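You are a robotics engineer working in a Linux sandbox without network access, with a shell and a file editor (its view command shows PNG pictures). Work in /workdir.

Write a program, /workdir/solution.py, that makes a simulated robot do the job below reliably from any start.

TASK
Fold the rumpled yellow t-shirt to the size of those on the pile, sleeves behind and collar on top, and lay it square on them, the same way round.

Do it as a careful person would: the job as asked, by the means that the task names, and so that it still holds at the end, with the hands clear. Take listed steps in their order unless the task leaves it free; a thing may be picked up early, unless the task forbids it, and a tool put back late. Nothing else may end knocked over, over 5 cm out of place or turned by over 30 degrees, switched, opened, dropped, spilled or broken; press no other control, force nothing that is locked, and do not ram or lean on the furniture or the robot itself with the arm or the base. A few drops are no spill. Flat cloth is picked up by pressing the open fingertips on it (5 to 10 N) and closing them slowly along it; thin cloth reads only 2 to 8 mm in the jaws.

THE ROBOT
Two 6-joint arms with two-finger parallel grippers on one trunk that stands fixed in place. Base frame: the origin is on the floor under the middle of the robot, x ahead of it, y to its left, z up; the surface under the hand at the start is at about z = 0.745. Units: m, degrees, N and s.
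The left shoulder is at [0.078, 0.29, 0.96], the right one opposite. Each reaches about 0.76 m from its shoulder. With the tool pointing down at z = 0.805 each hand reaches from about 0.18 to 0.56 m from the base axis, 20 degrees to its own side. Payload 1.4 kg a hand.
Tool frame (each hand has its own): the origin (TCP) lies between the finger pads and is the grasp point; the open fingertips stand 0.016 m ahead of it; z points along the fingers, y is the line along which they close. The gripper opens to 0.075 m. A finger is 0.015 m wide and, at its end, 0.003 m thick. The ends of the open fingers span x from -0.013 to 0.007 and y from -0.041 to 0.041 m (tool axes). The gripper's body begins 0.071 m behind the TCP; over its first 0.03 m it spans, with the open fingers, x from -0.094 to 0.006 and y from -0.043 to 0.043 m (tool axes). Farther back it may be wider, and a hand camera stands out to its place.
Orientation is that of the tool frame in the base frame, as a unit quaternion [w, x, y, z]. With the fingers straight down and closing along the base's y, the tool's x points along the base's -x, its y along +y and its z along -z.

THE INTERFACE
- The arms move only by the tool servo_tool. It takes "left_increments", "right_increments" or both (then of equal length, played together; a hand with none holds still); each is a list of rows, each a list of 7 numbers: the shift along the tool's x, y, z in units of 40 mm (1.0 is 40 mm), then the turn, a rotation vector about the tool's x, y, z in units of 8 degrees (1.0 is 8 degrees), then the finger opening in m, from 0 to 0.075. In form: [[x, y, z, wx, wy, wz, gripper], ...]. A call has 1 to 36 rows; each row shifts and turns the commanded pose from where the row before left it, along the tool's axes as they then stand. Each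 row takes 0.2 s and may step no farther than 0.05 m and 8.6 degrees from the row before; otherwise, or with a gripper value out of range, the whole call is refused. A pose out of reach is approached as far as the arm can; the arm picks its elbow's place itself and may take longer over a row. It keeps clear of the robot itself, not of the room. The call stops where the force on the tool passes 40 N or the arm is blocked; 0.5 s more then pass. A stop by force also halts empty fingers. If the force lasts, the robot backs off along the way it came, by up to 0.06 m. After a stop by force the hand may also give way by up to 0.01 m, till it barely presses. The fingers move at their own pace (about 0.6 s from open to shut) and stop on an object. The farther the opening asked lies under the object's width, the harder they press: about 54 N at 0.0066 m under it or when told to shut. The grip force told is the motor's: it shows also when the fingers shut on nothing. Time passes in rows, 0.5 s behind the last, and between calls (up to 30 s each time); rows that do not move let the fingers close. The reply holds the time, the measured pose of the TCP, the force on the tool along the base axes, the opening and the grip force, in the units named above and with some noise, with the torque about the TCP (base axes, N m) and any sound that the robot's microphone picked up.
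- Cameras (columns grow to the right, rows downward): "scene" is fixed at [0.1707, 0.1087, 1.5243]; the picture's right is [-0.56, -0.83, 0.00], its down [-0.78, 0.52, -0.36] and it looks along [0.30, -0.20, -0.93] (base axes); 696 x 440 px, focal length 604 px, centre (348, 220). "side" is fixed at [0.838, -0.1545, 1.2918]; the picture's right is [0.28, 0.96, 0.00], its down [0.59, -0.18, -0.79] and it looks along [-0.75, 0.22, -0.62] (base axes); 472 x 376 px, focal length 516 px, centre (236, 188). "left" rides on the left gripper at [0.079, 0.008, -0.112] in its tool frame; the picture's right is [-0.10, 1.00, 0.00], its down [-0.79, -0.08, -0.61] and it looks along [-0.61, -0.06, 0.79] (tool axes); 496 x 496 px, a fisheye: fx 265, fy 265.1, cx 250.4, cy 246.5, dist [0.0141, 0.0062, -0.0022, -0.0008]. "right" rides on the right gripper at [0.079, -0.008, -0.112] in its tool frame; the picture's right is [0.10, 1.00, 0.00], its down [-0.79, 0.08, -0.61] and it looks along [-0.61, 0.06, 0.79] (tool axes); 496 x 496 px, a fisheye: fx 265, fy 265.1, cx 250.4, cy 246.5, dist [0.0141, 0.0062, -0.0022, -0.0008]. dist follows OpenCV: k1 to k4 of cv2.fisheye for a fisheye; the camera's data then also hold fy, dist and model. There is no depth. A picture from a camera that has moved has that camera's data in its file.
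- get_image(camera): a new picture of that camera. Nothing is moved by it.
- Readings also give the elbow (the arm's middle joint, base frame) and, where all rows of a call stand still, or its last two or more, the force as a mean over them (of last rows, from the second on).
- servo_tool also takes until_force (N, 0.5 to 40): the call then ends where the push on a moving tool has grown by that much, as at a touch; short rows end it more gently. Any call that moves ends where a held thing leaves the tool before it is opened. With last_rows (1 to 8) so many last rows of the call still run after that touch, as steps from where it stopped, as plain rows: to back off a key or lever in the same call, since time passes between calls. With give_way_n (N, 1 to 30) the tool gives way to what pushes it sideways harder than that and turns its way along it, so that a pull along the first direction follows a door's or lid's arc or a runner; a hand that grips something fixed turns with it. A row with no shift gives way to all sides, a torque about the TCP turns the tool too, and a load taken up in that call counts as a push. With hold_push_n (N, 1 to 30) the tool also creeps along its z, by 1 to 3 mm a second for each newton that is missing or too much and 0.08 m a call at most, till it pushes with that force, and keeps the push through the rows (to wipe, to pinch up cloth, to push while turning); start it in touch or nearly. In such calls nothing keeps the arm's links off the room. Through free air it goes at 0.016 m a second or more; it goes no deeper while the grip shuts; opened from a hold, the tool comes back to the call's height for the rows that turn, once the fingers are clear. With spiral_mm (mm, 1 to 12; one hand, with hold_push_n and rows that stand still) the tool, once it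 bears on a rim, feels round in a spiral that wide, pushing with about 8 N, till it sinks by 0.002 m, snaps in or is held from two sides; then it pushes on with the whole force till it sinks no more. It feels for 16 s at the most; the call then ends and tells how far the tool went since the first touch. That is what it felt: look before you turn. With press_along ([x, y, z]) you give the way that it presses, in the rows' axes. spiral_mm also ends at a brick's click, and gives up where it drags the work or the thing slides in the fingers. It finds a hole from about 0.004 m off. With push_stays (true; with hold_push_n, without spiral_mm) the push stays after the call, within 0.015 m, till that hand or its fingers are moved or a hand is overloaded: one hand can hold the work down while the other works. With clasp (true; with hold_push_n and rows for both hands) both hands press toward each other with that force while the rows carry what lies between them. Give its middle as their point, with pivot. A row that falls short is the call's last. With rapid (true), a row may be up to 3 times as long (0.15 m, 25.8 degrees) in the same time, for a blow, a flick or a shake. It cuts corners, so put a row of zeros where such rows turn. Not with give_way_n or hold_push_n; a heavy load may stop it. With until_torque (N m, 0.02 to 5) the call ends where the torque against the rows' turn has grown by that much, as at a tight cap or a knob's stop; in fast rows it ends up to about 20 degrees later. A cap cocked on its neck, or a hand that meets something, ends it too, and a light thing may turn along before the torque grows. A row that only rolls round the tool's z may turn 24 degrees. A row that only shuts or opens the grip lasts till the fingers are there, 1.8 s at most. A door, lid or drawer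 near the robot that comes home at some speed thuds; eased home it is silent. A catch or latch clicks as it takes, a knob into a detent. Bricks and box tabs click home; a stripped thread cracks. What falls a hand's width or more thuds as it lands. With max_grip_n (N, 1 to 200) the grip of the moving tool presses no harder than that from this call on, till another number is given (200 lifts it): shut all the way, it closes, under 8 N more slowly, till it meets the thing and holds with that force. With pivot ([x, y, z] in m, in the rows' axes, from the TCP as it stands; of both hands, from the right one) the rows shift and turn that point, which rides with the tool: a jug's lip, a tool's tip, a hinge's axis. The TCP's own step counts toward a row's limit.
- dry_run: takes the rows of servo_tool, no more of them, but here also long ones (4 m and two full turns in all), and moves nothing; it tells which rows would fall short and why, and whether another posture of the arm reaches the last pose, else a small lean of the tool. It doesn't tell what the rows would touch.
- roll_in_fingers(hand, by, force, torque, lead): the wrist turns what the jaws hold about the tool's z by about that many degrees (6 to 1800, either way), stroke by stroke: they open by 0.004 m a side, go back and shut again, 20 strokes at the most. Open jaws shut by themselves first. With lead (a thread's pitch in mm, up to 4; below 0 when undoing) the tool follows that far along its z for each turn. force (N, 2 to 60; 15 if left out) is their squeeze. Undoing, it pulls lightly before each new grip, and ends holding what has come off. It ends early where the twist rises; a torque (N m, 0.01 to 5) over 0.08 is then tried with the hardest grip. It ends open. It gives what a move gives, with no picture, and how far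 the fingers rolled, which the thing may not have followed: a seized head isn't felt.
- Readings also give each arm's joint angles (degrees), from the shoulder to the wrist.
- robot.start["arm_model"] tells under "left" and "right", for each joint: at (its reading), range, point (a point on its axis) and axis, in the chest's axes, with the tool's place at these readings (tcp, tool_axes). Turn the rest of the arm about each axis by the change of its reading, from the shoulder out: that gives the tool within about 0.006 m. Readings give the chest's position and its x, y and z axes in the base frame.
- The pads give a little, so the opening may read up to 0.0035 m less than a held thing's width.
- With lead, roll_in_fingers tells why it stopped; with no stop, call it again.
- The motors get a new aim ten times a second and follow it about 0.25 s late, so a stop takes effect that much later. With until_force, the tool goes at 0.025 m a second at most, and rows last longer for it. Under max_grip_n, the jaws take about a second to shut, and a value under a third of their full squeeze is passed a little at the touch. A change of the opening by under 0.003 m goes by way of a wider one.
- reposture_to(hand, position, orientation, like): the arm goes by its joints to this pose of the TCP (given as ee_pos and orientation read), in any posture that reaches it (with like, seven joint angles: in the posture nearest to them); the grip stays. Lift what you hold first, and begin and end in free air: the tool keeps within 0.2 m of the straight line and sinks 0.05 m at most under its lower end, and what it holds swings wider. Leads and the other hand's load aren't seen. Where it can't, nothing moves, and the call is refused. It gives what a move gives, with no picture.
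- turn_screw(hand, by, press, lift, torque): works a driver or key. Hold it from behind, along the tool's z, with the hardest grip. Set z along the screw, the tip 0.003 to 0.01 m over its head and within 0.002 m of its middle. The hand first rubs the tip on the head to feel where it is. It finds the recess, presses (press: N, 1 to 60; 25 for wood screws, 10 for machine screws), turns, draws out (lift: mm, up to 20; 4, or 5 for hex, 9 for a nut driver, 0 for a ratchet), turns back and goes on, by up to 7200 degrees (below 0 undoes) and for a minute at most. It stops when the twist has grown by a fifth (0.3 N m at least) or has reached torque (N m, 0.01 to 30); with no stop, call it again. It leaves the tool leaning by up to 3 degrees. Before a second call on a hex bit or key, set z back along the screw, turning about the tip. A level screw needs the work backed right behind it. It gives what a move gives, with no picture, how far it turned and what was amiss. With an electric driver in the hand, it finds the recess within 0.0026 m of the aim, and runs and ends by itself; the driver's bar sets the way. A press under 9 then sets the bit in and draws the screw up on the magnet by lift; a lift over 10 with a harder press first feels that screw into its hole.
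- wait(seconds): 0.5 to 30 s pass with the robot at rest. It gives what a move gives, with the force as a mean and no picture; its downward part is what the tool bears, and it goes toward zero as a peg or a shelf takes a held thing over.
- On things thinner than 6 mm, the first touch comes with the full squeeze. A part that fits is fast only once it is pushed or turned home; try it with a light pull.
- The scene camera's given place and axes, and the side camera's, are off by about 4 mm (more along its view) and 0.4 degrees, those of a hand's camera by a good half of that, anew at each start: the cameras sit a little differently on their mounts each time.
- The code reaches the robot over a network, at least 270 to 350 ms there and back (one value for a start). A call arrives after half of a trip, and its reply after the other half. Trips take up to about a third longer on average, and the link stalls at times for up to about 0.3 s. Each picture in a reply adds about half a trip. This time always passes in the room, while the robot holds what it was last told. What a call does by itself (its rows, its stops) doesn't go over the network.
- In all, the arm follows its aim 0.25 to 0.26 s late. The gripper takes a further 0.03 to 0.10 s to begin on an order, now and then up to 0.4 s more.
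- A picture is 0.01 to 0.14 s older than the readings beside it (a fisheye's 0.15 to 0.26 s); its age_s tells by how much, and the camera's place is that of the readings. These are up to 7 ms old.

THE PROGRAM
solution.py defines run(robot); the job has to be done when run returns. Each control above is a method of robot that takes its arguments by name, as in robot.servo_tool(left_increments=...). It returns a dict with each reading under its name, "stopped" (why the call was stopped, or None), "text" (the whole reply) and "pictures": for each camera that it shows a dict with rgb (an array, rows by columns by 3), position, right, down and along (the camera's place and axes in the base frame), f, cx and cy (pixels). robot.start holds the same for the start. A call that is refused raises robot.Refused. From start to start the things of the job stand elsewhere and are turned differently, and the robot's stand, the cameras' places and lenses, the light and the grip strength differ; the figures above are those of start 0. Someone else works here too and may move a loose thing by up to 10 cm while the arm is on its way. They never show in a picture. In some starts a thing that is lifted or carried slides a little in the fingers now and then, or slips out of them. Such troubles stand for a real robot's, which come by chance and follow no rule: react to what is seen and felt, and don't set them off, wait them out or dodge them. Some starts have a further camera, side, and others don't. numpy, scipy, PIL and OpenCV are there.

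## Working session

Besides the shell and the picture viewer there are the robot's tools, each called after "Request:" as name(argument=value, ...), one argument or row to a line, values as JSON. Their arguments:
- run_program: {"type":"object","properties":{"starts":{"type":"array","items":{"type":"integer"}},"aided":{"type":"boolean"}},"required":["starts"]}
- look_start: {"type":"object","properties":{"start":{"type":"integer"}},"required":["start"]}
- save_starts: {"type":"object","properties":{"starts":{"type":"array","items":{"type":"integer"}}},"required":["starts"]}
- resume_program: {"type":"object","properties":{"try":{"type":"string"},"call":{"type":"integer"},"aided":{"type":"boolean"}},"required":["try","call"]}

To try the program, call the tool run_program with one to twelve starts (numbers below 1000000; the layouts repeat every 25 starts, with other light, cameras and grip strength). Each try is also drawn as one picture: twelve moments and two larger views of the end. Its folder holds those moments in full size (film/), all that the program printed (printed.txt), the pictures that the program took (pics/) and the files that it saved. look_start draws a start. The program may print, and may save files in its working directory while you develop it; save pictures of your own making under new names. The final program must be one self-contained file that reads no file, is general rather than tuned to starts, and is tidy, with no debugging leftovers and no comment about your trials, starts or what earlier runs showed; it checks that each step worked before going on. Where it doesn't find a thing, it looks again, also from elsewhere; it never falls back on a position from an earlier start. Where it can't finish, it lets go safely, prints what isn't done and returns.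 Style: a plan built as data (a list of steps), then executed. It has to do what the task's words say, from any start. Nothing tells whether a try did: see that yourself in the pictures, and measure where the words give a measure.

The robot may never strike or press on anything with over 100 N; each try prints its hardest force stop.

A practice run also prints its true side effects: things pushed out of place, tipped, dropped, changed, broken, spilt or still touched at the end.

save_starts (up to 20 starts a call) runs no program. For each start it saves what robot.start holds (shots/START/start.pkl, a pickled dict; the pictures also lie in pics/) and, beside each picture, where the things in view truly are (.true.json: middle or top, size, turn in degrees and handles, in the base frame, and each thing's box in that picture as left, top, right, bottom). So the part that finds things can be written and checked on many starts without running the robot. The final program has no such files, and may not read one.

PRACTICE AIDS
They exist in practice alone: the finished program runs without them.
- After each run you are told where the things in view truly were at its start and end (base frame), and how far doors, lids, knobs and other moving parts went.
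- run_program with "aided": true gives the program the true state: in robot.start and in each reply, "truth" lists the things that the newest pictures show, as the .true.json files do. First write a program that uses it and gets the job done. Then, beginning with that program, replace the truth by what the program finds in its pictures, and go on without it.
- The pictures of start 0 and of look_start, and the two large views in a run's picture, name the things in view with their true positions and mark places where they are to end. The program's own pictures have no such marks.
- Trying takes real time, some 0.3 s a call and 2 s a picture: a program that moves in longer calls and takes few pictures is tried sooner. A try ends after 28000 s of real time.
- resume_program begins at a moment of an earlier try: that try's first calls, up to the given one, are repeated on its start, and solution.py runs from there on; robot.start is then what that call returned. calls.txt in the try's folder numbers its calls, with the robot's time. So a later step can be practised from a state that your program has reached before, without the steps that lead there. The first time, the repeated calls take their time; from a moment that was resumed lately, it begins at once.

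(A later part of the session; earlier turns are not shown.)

View /workdir/pics/v.jpg

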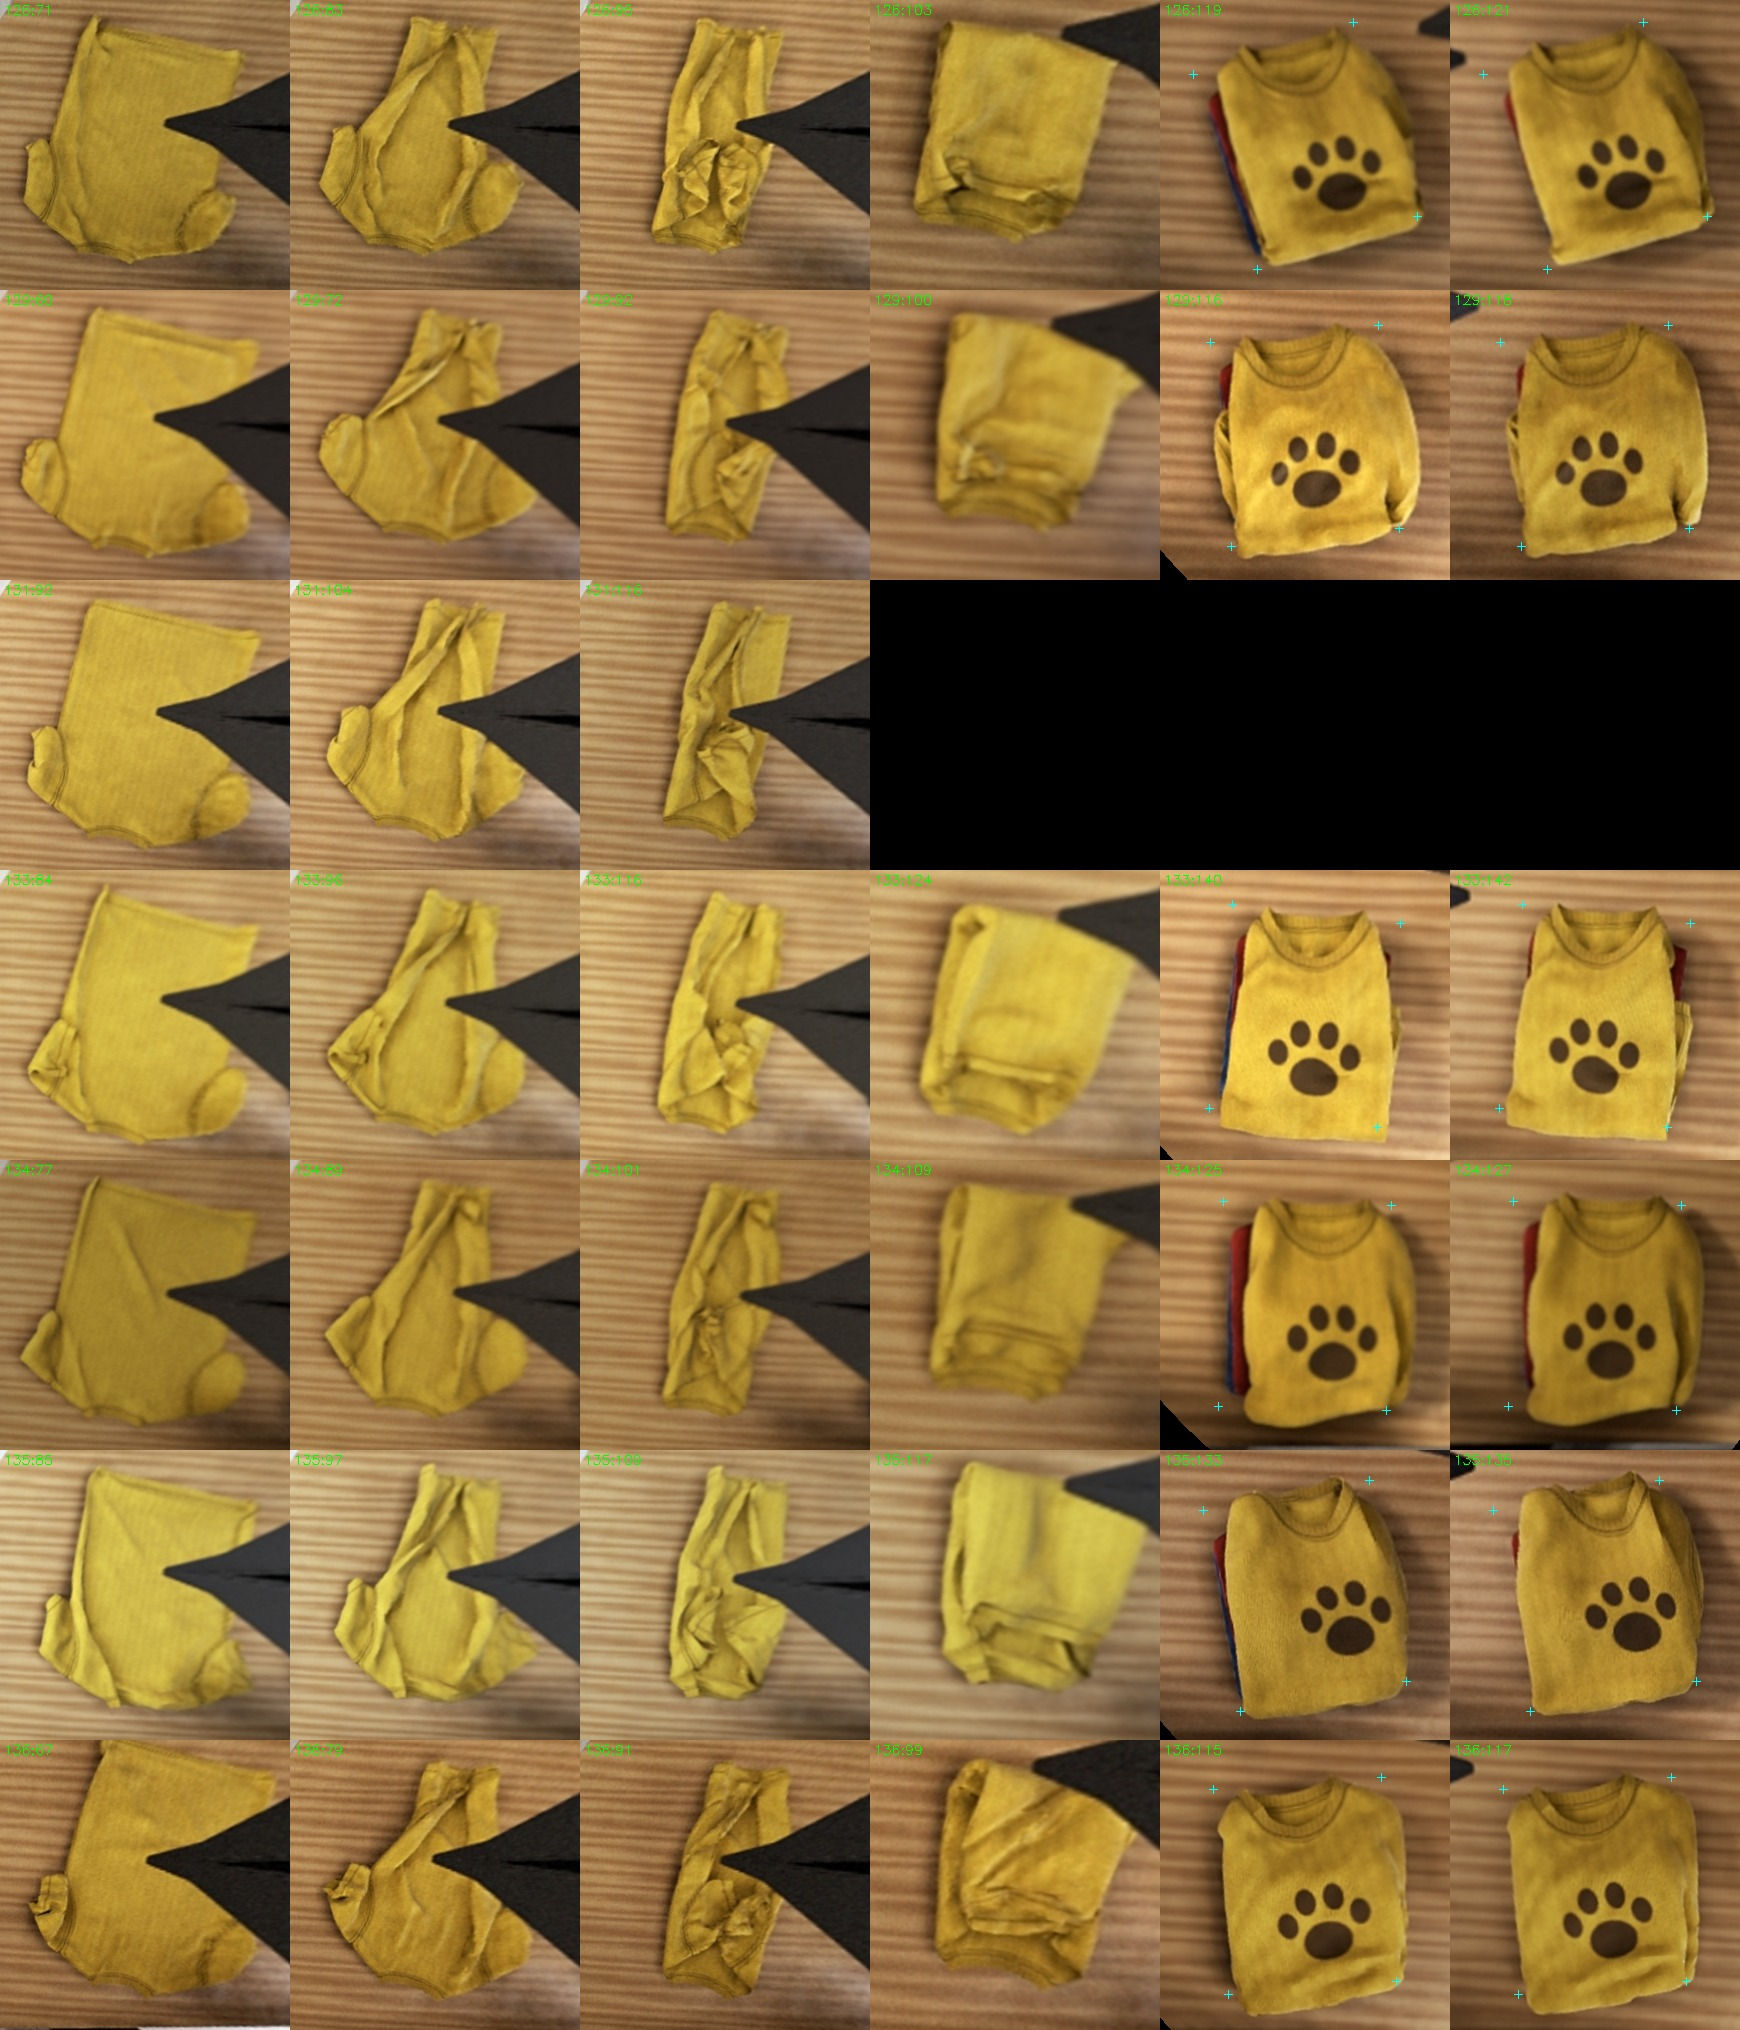

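```bash
cd /workdir; wc -l dev/*.py; cat dev/job.py
```

```text
   239 dev/act.py
    25 dev/bank.py
    15 dev/bk.py
    23 dev/build.py
    18 dev/cls.py
   468 dev/core.py
   424 dev/core_v1.py
    75 dev/dbg.py
    55 dev/exp014.py
    59 dev/exp017.py
    30 dev/expB.py
    19 dev/expU.py
    36 dev/fake.py
    32 dev/fin.py
    25 dev/ft.py
    18 dev/grips.py
   669 dev/job.py
   586 dev/job_v2.py
   605 dev/job_v3.py
   655 dev/job_v4.py
    41 dev/kin.py
    48 dev/lib0.py
    70 dev/lib1.py
     8 dev/load.py
    20 dev/mont.py
    34 dev/probe20.py
    11 dev/prof.py
    73 dev/reg.py
     9 dev/sh.py
    15 dev/sheet.py
   289 dev/shirt.py
   146 dev/shirt_v1.py
    22 dev/surv.py
    16 dev/t1.py
    16 dev/t10.py
    15 dev/t11.py
    14 dev/t12.py
     9 dev/t13.py
    14 dev/t14.py
    22 dev/t15.py
     8 dev/t16.py
    10 dev/t17.py
    15 dev/t18.py
    13 dev/t2.py
    57 dev/t3.py
    17 dev/t4.py
    14 dev/t5.py
    22 dev/t6.py
    10 dev/t7.py
    11 dev/t8.py
     8 dev/t9.py
    17 dev/vis.py
    14 dev/zoom.py
    20 dev/zz.py
  5204 total
from shirt import *
import dbg  #dbg

# ---------------------------------------------------------------- movements

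SIDE = {"left": 1, "right": -1}
FAST = 0.10                 # metres a row in free air
PILE_TOP = TABLE + 0.042
PILE_SIZE = (0.186, 0.226)  # width and length of a folded shirt
FOLDED = folded_outline(*PILE_SIZE)
BOX = np.array([(-0.5, 0.0), (0.5, 0.0), (0.5, 1.0), (-0.5, 1.0)])
HEM_SPAN = 0.297            # between two hands that hold the hem's corners
TIME_LIMIT = 900.0

PARK = {"left": To([0.17, 0.47, 1.02], tool(35, 15), 0.0), "right": To([0.17, -0.47, 1.02], tool(-35, 15), 0.0)}
LOOK = {"left": To([0.37, 0.37, 1.10], tool(-30, 22, -60), 0.0), "right": To([0.37, -0.16, 1.10], tool(30, 22, 60), 0.0)}
ASIDE = {"left": To([0.22, 0.40, 1.05], tool(20, 15, -50)), "right": To([0.22, -0.40, 1.05], tool(-20, 15, 50))}
OVER_PILE = [{**LOOK, "right": To([0.38, -0.27, 1.10], tool(15, 24, -100), 0.0)},
             {**LOOK, "right": To([0.38, -0.27, 1.10], tool(-15, 24, 100), 0.0)}]
SIGHTS = [
    LOOK,
    {"left": To([0.25, 0.26, 0.96], tool(-60, 15)), "right": To([0.30, -0.28, 0.96], tool(60, 15))},
    {"left": To([0.55, 0.20, 0.92], tool(-15, 20, -30)), "right": To([0.53, -0.12, 0.92], tool(20, 20, 30))},
    {"left": To([0.36, 0.16, 0.96], tool(0, 10, 20)), "right": To([0.30, -0.08, 0.90], tool(10, 5, -10))},
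]


@dataclass
class Grip:
    """How one hand is to pinch an edge."""
    edge: Edge
    heads: tuple            # the tool leans toward one of these headings, rather the first, and closes across it
    lean: float = 0.0       # degrees at least
    depth: float = 0.028    # how far into the cloth the pinch reaches
    opening: float = 0.04
    scoop: float = 0.0      # degrees by which the outer finger is tipped down
    z: float = TABLE


@dataclass
class Line:
    """Where the two hands stand: their middle, and the heading from the right one to the left."""
    middle: tuple
    head: float = 90.0

    def ends(self, width):
        return {h: np.array(self.middle) + s * width / 2 * direction(self.head) for h, s in SIDE.items()}


@dataclass
class Lay:
    """The shirt hangs from both hands at one line and is drawn out over the table to another."""
    hang: Line
    end: Line
    heads: tuple            # of the left and the right tool at the end


def tips_at(r, xy, z, grip=None):
    return To(at(xy, z) - TIP * r[:, 2], r, grip)


def fingertips(arm):
    p, r = arm.pose()
    return p + TIP * r[:, 2]


def uncrossed(arms, left, right, gap):
    """Whether each hand, at its place, keeps well to its own side of the other arm."""
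    places = {"left": left, "right": right}
    for h, other in (HANDS, HANDS[::-1]):
        along, offset = places[other] - arms[other].base, places[h] - arms[other].base
        if offset @ along < along @ along and SIDE[h] * offset @ across(unit(along)) < gap:
            return False
    return True


def end_grip(edge, depth=0.03, z=TABLE):
    """A pinch across a tip of the cloth."""
    return Grip(edge, tuple(sorted((heading(edge.inward), heading(-edge.inward)), key=abs)), 0, depth, 0.05, z=z)


def corner_grip(edge, twist):
    """A pinch along the diagonal of one of the hem's corners."""
    return Grip(edge, (heading(edge.inward) + twist, heading(edge.inward) - twist / 2), 12, 0.032, 0.045)


def tool_choices(arm, xy, heads, lean=0.0):
    """Tool axes that reach this place of the table with both fingertips level, the best first."""
    bearing, reach = arm.bearing(xy), arm.reach(xy)
    options, given = [], []
    for off in range(-112, 113, 4):
        facing = np.cos(np.radians(off))
        pitches = [p for p in range(int(lean), 47) if reach + 0.025 * (facing - 1) - 0.0047 * p * facing < 0.457]
        off_trunk = abs(np.cos(np.radians(bearing + off))) <= np.interp(xy[0], [0.21, 0.29], [0.25, 1.0])
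        if pitches and off_trunk:
            astray = min(abs(wrap(bearing + off - head)) + 25 * rank for rank, head in enumerate(heads))
            options.append((astray + 0.6 * pitches[0] + 0.12 * abs(off + 30 * SIDE[arm.name]), bearing + off, pitches[0]))
    for _, head, pitch in sorted(options):
        if all(abs(head - other) > 14 for other in given):
            to = tips_at(tool(head, pitch), xy, TABLE + 0.03)
            p, r = arm.true_chain(arm.posture(to.p, to.r))[:2]
            if np.linalg.norm(p - to.p) < 0.002 and np.linalg.norm(turn_between(r, to.r)) < 0.06:
                given.append(head)
                log('   axes', arm.name, np.round(xy, 3), 'wanted', np.round(wrap(np.array(heads))), 'got', round(head), pitch)  #dbg
                yield to.r


def best_tool(arm, xy, heads, lean=0.0):
    return next(tool_choices(arm, xy, heads, lean), tool(arm.bearing(xy), 46))


def hanging(arm, xy, z):
    """The hand holds something up high, its camera to the outside."""
    pitch = np.interp(arm.reach(xy), [0.2, 0.7], [51, 85]) + (z - 1.2) * 100
    roll = np.interp(arm.reach(xy), [0.25, 0.4], [0, -60 * SIDE[arm.name]])
    return tips_at(tool(0.9 * arm.bearing(xy), min(pitch, 88), roll), xy, z)


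def carrying(arms, frame, down, z, half):
    """Both hands hold one edge of the folded shirt, across the frame, leaning toward each other."""
    poses = {}
    for h, s in SIDE.items():
        xy = frame.place(s * half, down)
        bearing, reach = arms[h].bearing(xy), arms[h].reach(xy)
        head = np.clip(wrap(frame.head - s * 85 - bearing), *np.interp(reach, [0.42, 0.62], [100, 20]) * np.array([-1, 1])) + bearing
        pitch = np.interp(reach, [0.5, 0.7], [24, 51]) + (z - 0.8) * np.interp(reach, [0.3, 0.6], [-40, 60])
        forward = np.radians(np.interp(z, [0.8, 1.0], [0, 22]) * np.interp(reach, [0.35, 0.55], [1, 0]))
        poses[h] = tips_at(turn(forward * np.cross(at(direction(bearing), 0.0), UP)) @ tool(head, pitch), xy, z)
    return poses


def shake(poses, stroke):
    down = Leg({h: To(np.array(to.p) - stroke * UP) for h, to in poses.items()}, 0.14)
    return [down, Leg(poses, 0.14)] * 2


def pinch_legs(arms, grips, axes):
    """Come down astride the edge, press on it and close along the table."""
    stages = [{} for _ in range(5)]
    for h, grip in grips.items():
        way = at(grip.edge.inward, 0.0)
        r = turn(np.radians(grip.scoop) * np.cross(way, UP)) @ axes[h]
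        span, slant = grip.opening * abs(r[:, 1] @ way), grip.opening / 2 * abs(r[2, 1]) * UP
        touch = at(grip.edge.xy, grip.z) + (grip.depth - 0.275 * grip.opening - 0.225 * span) * way + slant - TIP * r[:, 2]
        sink = np.interp(arms[h].reach(touch), [0.22, 0.55], [0.007, 0.014])
        # A pressing arm gives way outward from its shoulder, so the push is aimed back by as much.
        pressed = touch - sink * UP - 0.75 * sink * at(direction(arms[h].bearing(touch)), 0.0)
        poses = [To(touch + 0.07 * UP, r, grip.opening), To(touch + 0.06 * UP, r), To(touch + 0.012 * UP, r),
                 To(pressed, r), To(pressed + 0.25 * span * way - slant + 0.001 * UP, r, 0.0)]
        for stage, pose in zip(stages, poses):
            stage[h] = pose
    return [Leg(stages[0], FAST), Leg(stages[1]), Leg(stages[2]), Leg(stages[3], rows=3), Leg(stages[4], rows=4)]


def release_legs(ends, z, sweep, opening=0.035, lead=0.008):
    """Let go at each hand's (axes, place, way), stroke the freed end flat along the way, and rise."""
    def stage(along, height, grip=None):
        return {h: tips_at(r, xy + (lead + along) * way, z + height, grip) for h, (r, xy, way) in ends.items()}

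    return [Leg(stage(0.0, 0.004, opening), rows=3), Leg(stage(sweep, 0.002), 0.02), Leg(stage(sweep + 0.006, 0.075))]


def fold_legs(arms, ends, height, z, sweep):
    """Carry what is pinched over in an arc to each hand's (axes, place), and let it go there."""
    starts = {h: (arms[h].aim()[1], fingertips(arms[h])[:2]) for h in ends}
    legs, count = [], 6 if height < 0.1 else 8
    for share in np.arange(1, count + 1) / count:
        along = 0.3 * (1 - np.cos(np.pi * share)) + 0.4 * share
        level = TABLE + (z - TABLE) * share + height * np.sin(np.pi * share)
        legs.append(Leg({h: tips_at(turn(share * turn_between(r, ends[h][0])) @ r, xy + (ends[h][1] - xy) * along, level)
                         for h, (r, xy) in starts.items()}, 0.035))
    return legs + release_legs({h: (r, xy, unit(xy - starts[h][1])) for h, (r, xy) in ends.items()}, z, sweep)


# ---------------------------------------------------------------- the job

class Unfinished(Exception):
    """The job cannot be brought to its end."""


class Job:
    def __init__(self, robot):
        self.body = Body(robot)
        self.arms, self.move = self.body.arms, self.body.move
        self.grain = self.pile = self.views = self.mask = self.frame = self.package = None
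        self.moves = [None]     # the unfolding moves made so far
        self.put_down = {}      # where each hand let go at the end of the last one
        self.missed = []        # where pinches have failed since then

    # ---- looking

    def hand_view(self, hand, z):
        """A hand camera's view, set right by the grain of the table where that shows."""
        picture = self.body.picture(hand)
        found = match_grain(View(picture), self.grain, 1.4)
        return View(moved(picture, found[0]) if found else picture, z)

    def survey(self, z=TABLE + 0.003):
        """Find the shirt, from all three cameras; if it doesn't show, from elsewhere."""
        for sight in [LOOK, *OVER_PILE, *SIGHTS[1:]]:
            self.move(Leg(sight, FAST), Leg({}, rows=2))
            self.views = [View(self.body.picture("scene"), z)] + [self.hand_view(h, z) for h in HANDS]
            self.mask = shirt_mask(self.views)
            dbg.truth(); save('survey', dbg.draw(self.views, self.mask)); dbg.state(self)  #dbg
            if area(self.mask) > 0.008:
                return
        raise Unfinished("the yellow shirt is nowhere to be seen")

    def calibrate(self):
        """Learn how the arms truly stand, by matching the table's grain between the cameras."""
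        self.move(Leg(PARK, FAST))
        self.grain = View(self.body.picture("scene")).grain()
        learnt = dict.fromkeys(HANDS, 0)
        for sight in SIGHTS:
            self.move(Leg(sight, FAST), Leg({}, rows=2))
            for h, arm in self.arms.items():
                view = View(self.body.picture(h))
                found = match_grain(view, self.grain, 3.5 if learnt[h] else 8.4)
                if found:
                    learnt[h] += arm.learn(view.picture["position"], *found)
        for h in HANDS:
            if not learnt[h]:
                print(f"The {h} arm could not be calibrated and goes by its readings.")

    def look_at_pile(self, z, sights=OVER_PILE):
        views = []
        for sight in sights:
            self.move(Leg(sight, FAST), Leg({}, rows=2))
            views.append(self.hand_view("right", z))
        return views

    def find_pile(self):
        for sights in (OVER_PILE, SIGHTS):
            views = self.look_at_pile(PILE_TOP - 0.007, sights)
            share, frame = fit_pile(views, FOLDED)
            log('pile', share, frame, ST.get('pile')); save('pile', dbg.draw(views, fill(frame.place(*FOLDED.T)) if frame else None))  #dbg
            if share > 0.8:
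                self.pile = frame
                return
        raise Unfinished("the pile is nowhere to be seen")

    # ---- holding

    def holds(self, hand):
        return self.arms[hand].grip < 0.001 and self.arms[hand].width > 0.0008

    def reach_for(self, grips):
        """The legs that make these pinches; None if the arms cannot."""
        choices = {h: tool_choices(self.arms[h], g.edge.xy + g.depth / 2 * g.edge.inward, g.heads, g.lean)
                   for h, g in grips.items()}
        axes, short = {}, list(grips)
        # A dry run goes by the fingers as they stand.
        if any(self.arms[h].grip < g.opening for h, g in grips.items()):
            self.move(Leg({h: To(grip=g.opening + 0.006) for h, g in grips.items()}, rows=2))
        for _ in range(6):
            axes.update({h: next(choices[h], None) for h in short if h in grips})
            if any(r is None for r in axes.values()):
                break
            legs = pinch_legs(self.arms, grips, axes)
            short = self.body.falling_short(*legs)
            if not short:
                return legs
        return None

    def pinch(self, grips, legs=None):
        """Take hold; a hand that comes up empty tries again a little deeper in the cloth."""
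        for _ in range(3):
            legs = legs or self.reach_for(grips)
            if not legs:
                raise Trouble("the place to pinch is out of reach")
            try:
                self.move(*legs)
                grips = {h: replace(g, depth=g.depth + 0.012) for h, g in grips.items() if not self.holds(h)}
            except Trouble as trouble:
                print(f"A pinch was cut short: {trouble}")
            if not grips:
                return
            log('REPINCH', list(grips))  #dbg
            self.rise(grips)
            legs = None
        raise Trouble("the fingers did not get hold of the cloth")

    def rise(self, hands):
        """Open these hands where they are, and lift them off."""
        self.move(Leg({h: To(self.arms[h].pose()[0] + 0.008 * UP, grip=0.045) for h in hands}, rows=3),
                  Leg({h: To(self.arms[h].pose()[0] + 0.12 * UP) for h in hands}))
        self.body.settle()

    def carry(self, *legs):
        """Move with cloth in hand, and make sure that it is still there."""
        hands = [h for h in HANDS if self.holds(h)]
        self.move(*legs)
        if not all(self.holds(h) for h in hands):
            raise Trouble("the cloth slipped out of the fingers")

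    def let_go(self):
        """Put down whatever the hands hold, and bring them into free air: together, or else one by one."""
        for hands in (HANDS, HANDS[:1], HANDS[1:], HANDS[:1], HANDS):
< truncated lines 355-448 >
...     ends = self.free_ends()
            known = list(self.known_moves(ends))
            yield from (move for move in known if move[0] != last)
            if self.moves[-3:] != ["apex"] * 3:
                yield from self.blind_moves(outer)
            yield from (move for move in known if move[0] == last)
        middle = cells_of(self.mask).mean(0)
        origin = np.mean(list(self.put_down.values()) or [middle], 0)
        outer.sort(key=lambda tip: -np.linalg.norm(tip.xy - origin))
        heap = np.linalg.norm(outer[0].xy - middle) < 0.11
        for hand in HANDS:
            for tip in [*ends.values(), *outer[:10]]:
                on_pile = fill(self.pile.place(*FOLDED.T))[tuple(to_cell(tip.xy + 0.02 * tip.inward).astype(int)[::-1])]
                yield "string", {hand: end_grip(tip, 0.036 if heap else 0.03, PILE_TOP if on_pile else TABLE)}

    def string_out(self, hand):
        """Shake the shirt out from the one hand that holds it, and draw it out along the table."""
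        other, shift = HANDS[hand == "left"], self.room()
        top, end = np.array([0.52, -0.08 + shift]), np.array([0.32, 0.42 + shift] if hand == "left" else [0.38, 0.15])
        high = {hand: To(at(top, 1.28), tool(self.arms[hand].bearing(top), 88))}
        r, way = tool(self.arms[hand].bearing(end) * 0.5, 5), unit(end - top)
        self.carry(Leg({hand: To(self.arms[hand].pose()[0] + 0.10 * UP), other: ASIDE[other]}, 0.07), Leg(high, 0.07),
                   *shake(high, 0.08), Leg({hand: tips_at(r, end - 0.05 * way, TABLE + 0.07)}, 0.06),
                   Leg({hand: tips_at(r, end, TABLE + 0.02)}))
        self.move(*release_legs({hand: (r, end, way)}, TABLE + 0.02, 0.012, 0.05))
        self.put_down = {hand: end}
        return "string"

    def span(self):
        return float(np.linalg.norm(fingertips(self.arms["left"]) - fingertips(self.arms["right"])))

    def held(self, line, width, z):
        return {h: hanging(self.arms[h], xy, z) for h, xy in line.ends(width).items()}

    def stretch(self, line, z):
        """Lift the shirt and draw the hands apart till it holds them back; the width that it has between them."""
        legs = [Leg({h: To(self.arms[h].pose()[0] + 0.08 * UP) for h in HANDS}, 0.06)]
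        for width in np.arange(max(self.span() + 0.035, 0.2), 0.60, 0.04):
            self.carry(*legs, Leg(self.held(line, width, z), 0.07))
            legs, short = [], width - self.span()
            log('   stretch', round(width, 3), round(short, 3))  #dbg
            if short > 0.02:
                return min(self.span() - 0.25 * short, 0.50)
        return 0.50

    def lay(self, name):
        """Shake the shirt out between both hands, and lay it down; the name of the move that it has become."""
        middle = Line((0.47, 0.13))
        width = self.stretch(middle, 1.24)
        if width < 0.23:
            self.move(Leg({"right": To(grip=0.05)}, rows=2))
            return self.string_out("left")
        if name in ("away", "aside") and width > HEM_SPAN + 0.05:
            name = "ends"
        lay, level = self.course(name, width), TABLE + np.interp(width, [0.35, 0.42], [0.42, 0.37])
        log('   LAY', name, round(width, 3))  #dbg
        ends = lay.end.ends(width - 0.012)
        back = across(direction(lay.end.head))
        back *= np.sign(back @ np.subtract(lay.hang.middle, lay.end.middle))
        inward = {h: unit(back - s * direction(lay.end.head)) for h, s in SIDE.items()}
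        axes = {h: best_tool(self.arms[h], ends[h] - 0.02 * back, (head,), 10) for h, head in zip(HANDS, lay.heads)}
        high = self.held(middle, width, 1.24)
        self.carry(Leg(high), *shake(high, 0.06), Leg(self.held(lay.hang, width, level + 0.03), 0.05), Leg({}, rows=2))
        self.move(Leg(self.held(replace(lay.hang, middle=lay.hang.middle - 0.015 * back), width, level - 0.01)),
                  Leg({h: tips_at(axes[h], xy + 0.07 * back, TABLE + 0.03) for h, xy in lay.end.ends(width).items()}, 0.05),
                  Leg({h: tips_at(axes[h], ends[h], TABLE + 0.012) for h in HANDS}, 0.025),
                  *release_legs({h: (axes[h], ends[h], unit(-back - inward[h])) for h in HANDS}, TABLE + 0.012, 0.02))
        self.put_down = {h: ends[h] - 0.025 * inward[h] for h in HANDS}
        return name

    def lies_ready(self):
        """Whether the shirt's body lies flat and face down, its collar toward the robot."""
        if area(self.mask) < 0.11:
            return False
        share, f = fit_outline(self.mask, OUTLINE)
        wanted, self.frame = fill(f.place(*OUTLINE.T)), f
        chest, skirt = (overlap(self.mask & part, wanted & part) for part in (f.patch(0.14, -0.08, 0.23), f.patch(0.3, 0.23, 0.5)))
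        log('   flat', round(share, 3), round(chest, 3), round(skirt, 3), round(area(self.mask), 3), f, round(area(print_mask(self.views)) * 1e4))  #dbg
        return (share > 0.86 and chest > 0.95 and skirt > 0.92 and not self.face_up()
                and abs(wrap(f.head - 165)) < 14 and f.top[0] > 0.195 and self.arms["right"].reach(f.place(0.07, LENGTH)) < 0.655)

    def lay_out(self):
        self.survey()
        while not self.lies_ready():
            if self.body.time > TIME_LIMIT:
                raise Unfinished("the shirt did not come to lie flat in time")
            for name, grips in self.unfolding_moves():
                log('MOVE?', name, {h: g.edge.xy.round(3).tolist() for h, g in grips.items()})  #dbg
                places = [grip.edge.xy for grip in grips.values()]
                legs = all(np.linalg.norm(xy - old) > 0.02 for xy in places for old in self.missed) and self.reach_for(grips)
                if legs:
                    break
            else:
                raise Unfinished("no end of the shirt can be reached")
            self.missed = self.missed[-2:] + places
            self.pinch(grips, legs)
            self.missed, self.put_down = [], {}
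            self.moves.append("dropped")
            self.moves[-1] = self.string_out(*grips) if name == "string" else self.lay(name)
            self.survey()
        self.moves.append("folded")
        self.put_down = {}

    # ---- folding; the shirt's collar is toward the robot, so each hand works at the side opposite in sign

    def fold_side(self, hand, down, line, z, sweep):
        """Pinch this hand's edge of the shirt so far from the collar, and turn it over about a line so far from the middle."""
        f, s = self.frame, SIDE[hand]
        edge = rim(self.mask, f.place(0.0, down), -s * f.left)
        out = abs(f.measure(edge)[0]) - line
        log('   side', hand, round(down, 3), round(out + line, 3))  #dbg
        if out > 0.015:
            self.pinch({hand: Grip(Edge(edge, s * f.left), (f.head + 180,))})
            to = f.place(-s * (line - out + 0.019), down + 0.003)
            axes = best_tool(self.arms[hand], to + 0.03 * s * f.left, (f.head + 180,))
            self.move(*fold_legs(self.arms, {hand: (axes, to)}, 0.55 * out + 0.01, z, sweep), Leg({hand: LOOK[hand]}, FAST))

    def fold_hem_corners(self):
        for h in HANDS:
            self.fold_side(h, LENGTH - 0.045, 0.080, TABLE + 0.012, 0.022)
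        self.survey(TABLE + 0.006)

    def fold_sleeves(self):
        f = self.frame
        for h, s in SIDE.items():
            self.fold_side(h, 0.145, 0.090, TABLE + 0.017 - 0.003 * s, 0.05)
        self.survey(TABLE + 0.012)
        chest = f.patch(0.3, -0.05, 0.21)
        share = overlap(self.mask & chest, fill(f.place(*FOLDED.T)) & chest)
        log('   chest', round(share, 3))  #dbg
        if share < 0.78:
            raise Trouble("the sleeves did not stay folded in")

    def bulges(self):
        """For each hand whose side of the shirt stands out too far: how far from the collar it does so most."""
        side, down = self.frame.measure(cells_of(self.mask))
        side, down = side[down < LENGTH - 0.03], down[down < LENGTH - 0.03]
        excess = {h: -s * side - np.interp(down, [0.2, 0.3], [0.114, 0.104]) for h, s in SIDE.items()}
        return {h: float(np.median(down[e > e.max() - 0.003])) for h, e in excess.items() if e.max() > 0}

    def tuck_in(self):
        for _ in range(2):
            bulges = self.bulges()
            log('   bulges', bulges)  #dbg
            for h, down in bulges.items():
                self.fold_side(h, min(down, LENGTH - 0.045), 0.082, TABLE + 0.02, 0.025)
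            if bulges:
                self.survey(TABLE + 0.012)
        self.measure((PILE_SIZE[0], LENGTH), 0.85, "the sides did not stay folded in")

    def measure(self, size, least, failure):
        """Make sure that the shirt lies folded to about this size."""
        self.package = fit_package(self.mask, self.frame, size)
        log('   PKG', self.package)  #dbg
        if self.package.share < least or np.abs(np.subtract(self.package.size, size)).max() > 0.035:
            raise Trouble(failure)
        self.frame = self.package.frame

    def fold_in_half(self):
        f, (width, length), grips = self.frame, self.package.size, {}
        for h, s in SIDE.items():
            corner = tip_near(self.mask, f.place(-s * (width / 2 - 0.01), length - 0.005), unit(f.up + s * f.left))
            if not corner:
                raise Trouble("a corner of the hem is not where it should be")
            grips[h] = Grip(corner, (f.head + 180 - s * 45,), 25, 0.036, 0.048)
        self.pinch(grips)
        half = self.span() / 2 + 0.002
        log('   half', half)  #dbg
        ends = {h: (tool(f.head + 180 - s * 100, 32), f.place(-s * half, 0.074)) for h, s in SIDE.items()}
        self.move(*fold_legs(self.arms, ends, 0.125, TABLE + 0.024, 0.028))
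        self.survey(TABLE + 0.018)
        self.measure(PILE_SIZE, 0.86, "the shirt did not stay folded in half")

    # ---- stacking

    def stack(self):
        """Lift the folded shirt by its fold, and lay it on the pile the other way up, collar first."""
        f, (width, length) = self.frame, self.package.size
        folds = {h: Edge(rim(self.mask, f.place(-s * (width / 2 - 0.03), 0.1), -f.up), f.up) for h, s in SIDE.items()}
        self.pinch({h: Grip(folds[h], (f.head + 180 - s * 90,), 24, 0.04, 0.06, 4) for h, s in SIDE.items()})
        half, turned = self.span() / 2 + 0.003, Frame(f.place(0.0, length), wrap(f.head + 180))

        def over(frame, down, z):
            return carrying(self.arms, frame, down, z, half)

        self.carry(Leg(over(turned, 0.05, 0.85)), Leg(over(turned, 0.13, 0.96)), Leg(over(turned, 0.13, 1.06)))
        dbg.peek(self, 'hang', ('side', 'right'))  #dbg
        g, last = self.pile, 0.092 + length / 2
        self.carry(Leg(over(g, 0.0, 1.06)), Leg(over(g, -0.025, PILE_TOP + 0.235), 0.02), Leg({}, rows=2))
        end = over(g, last, PILE_TOP + 0.02)
        self.carry(Leg(over(g, 0.015, PILE_TOP + 0.2), 0.02), Leg(over(g, last - 0.03, PILE_TOP + 0.052), 0.025), Leg(end, 0.02))
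        try:
            self.move(*release_legs({h: (end[h].r, g.place(s * half, last), -g.up) for h, s in SIDE.items()},
                                    PILE_TOP + 0.022, 0.015, 0.04, 0.012))
        except Trouble:
            self.let_go()

    def flaws(self):
        """What is amiss with the shirt as it lies on the pile."""
        self.views = self.look_at_pile(PILE_TOP + 0.014)
        self.mask = shirt_mask(self.views)
        save('end', dbg.draw(self.views, self.mask, self.pile.place(*FOLDED.T))); dbg.truth()  #dbg
        if area(self.mask) < 0.01:
            return ["it is not on the pile"]
        shirt = fit_package(self.mask, self.pile, PILE_SIZE)
        corners = [frame.place(*(BOX * size).T) for frame, size in ((shirt.frame, shirt.size), (self.pile, PILE_SIZE))]
        off = np.abs(np.subtract(self.pile.measure(corners[0]), self.pile.measure(corners[1]))).max()
        red = area(np.all([view.red for view in self.views], 0))
        log('END', shirt, 'off', round(off, 3), 'print', round(area(print_mask(self.views)) * 1e4), 'red', round(red * 1e4), self.pile)  #dbg
        tests = {"it is not square": shirt.share < 0.89,
                 "it is not of the pile's size": np.abs(np.subtract(shirt.size, PILE_SIZE)).max() > 0.028,
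                 "something sticks out": shirt.jut > 0.018,
                 "it is off the pile's edges": off > 0.028 or red > 0.007,
                 "its front does not show": area(print_mask(self.views)) < 0.0015}
        return [flaw for flaw, found in tests.items() if found]

    def take_off(self):
        """Take the shirt off the pile by its middle, without pressing down to the shirt beneath."""
        middle = Edge(cells_of(self.mask).mean(0), self.pile.up)
        self.pinch({"right": Grip(middle, (90.0, 0.0), 10, 0.025, 0.05, z=PILE_TOP + 0.018)})
        self.moves.append(self.string_out("right"))

    def check(self):
        flaws = self.flaws()
        if flaws and ST.get('once'): raise Unfinished(str(flaws))  #dbg
        if flaws and self.body.time > TIME_LIMIT:
            raise Unfinished("the shirt is not neat: " + ", ".join(flaws))
        if flaws:
            if area(self.mask & fill(self.pile.place(*FOLDED.T))) > 0.01:
                self.take_off()
            raise Trouble(", ".join(flaws))
        self.move(Leg(PARK, FAST))


@dataclass
class Step:
    """One step of the plan, and the step to go back to if it goes wrong."""
    what: str
    do: object
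    fall_back: object = None


PLAN = [
    Step("calibrate the arms", Job.calibrate),
    Step("find the pile", Job.find_pile),
    Step("lay the shirt out flat, face down", Job.lay_out),
    Step("fold the hem's corners in", Job.fold_hem_corners, Job.lay_out),
    Step("fold the sleeves in", Job.fold_sleeves, Job.lay_out),
    Step("tuck in what stands out", Job.tuck_in, Job.lay_out),
    Step("fold the hem up to the collar", Job.fold_in_half, Job.lay_out),
    Step("look at the pile again", Job.find_pile),
    Step("turn the shirt over onto the pile", Job.stack, Job.lay_out),
    Step("check the result", Job.check, Job.lay_out),
]


def run(robot):
    job, index = ST.get('resume') or (Job(robot), 0)  #clean: job, index = Job(robot), 0
    while index < len(PLAN):
        step = PLAN[index]
        log('STEP', step.what, job.body.time)  #dbg
        try:
            if job.body.time > TIME_LIMIT + 200:
                raise Unfinished("the time is up")
            step.do(job)
            index += 1
        except (Trouble, robot.Refused) as trouble:
            print(f"Could not {step.what}: {trouble}. Trying again.")
            log('TROUBLE', trouble)  #dbg
            job.let_go()
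            if step.fall_back and ST.get('once'): return  #dbg
            if step.fall_back:
                index = [other.do for other in PLAN].index(step.fall_back)
        except Unfinished as reason:
            job.let_go()
            print(f"Stopped, as {reason}. Not done: " + "; ".join(other.what for other in PLAN[index:]) + ".")
            return
    print("The shirt lies folded on the pile.")
```

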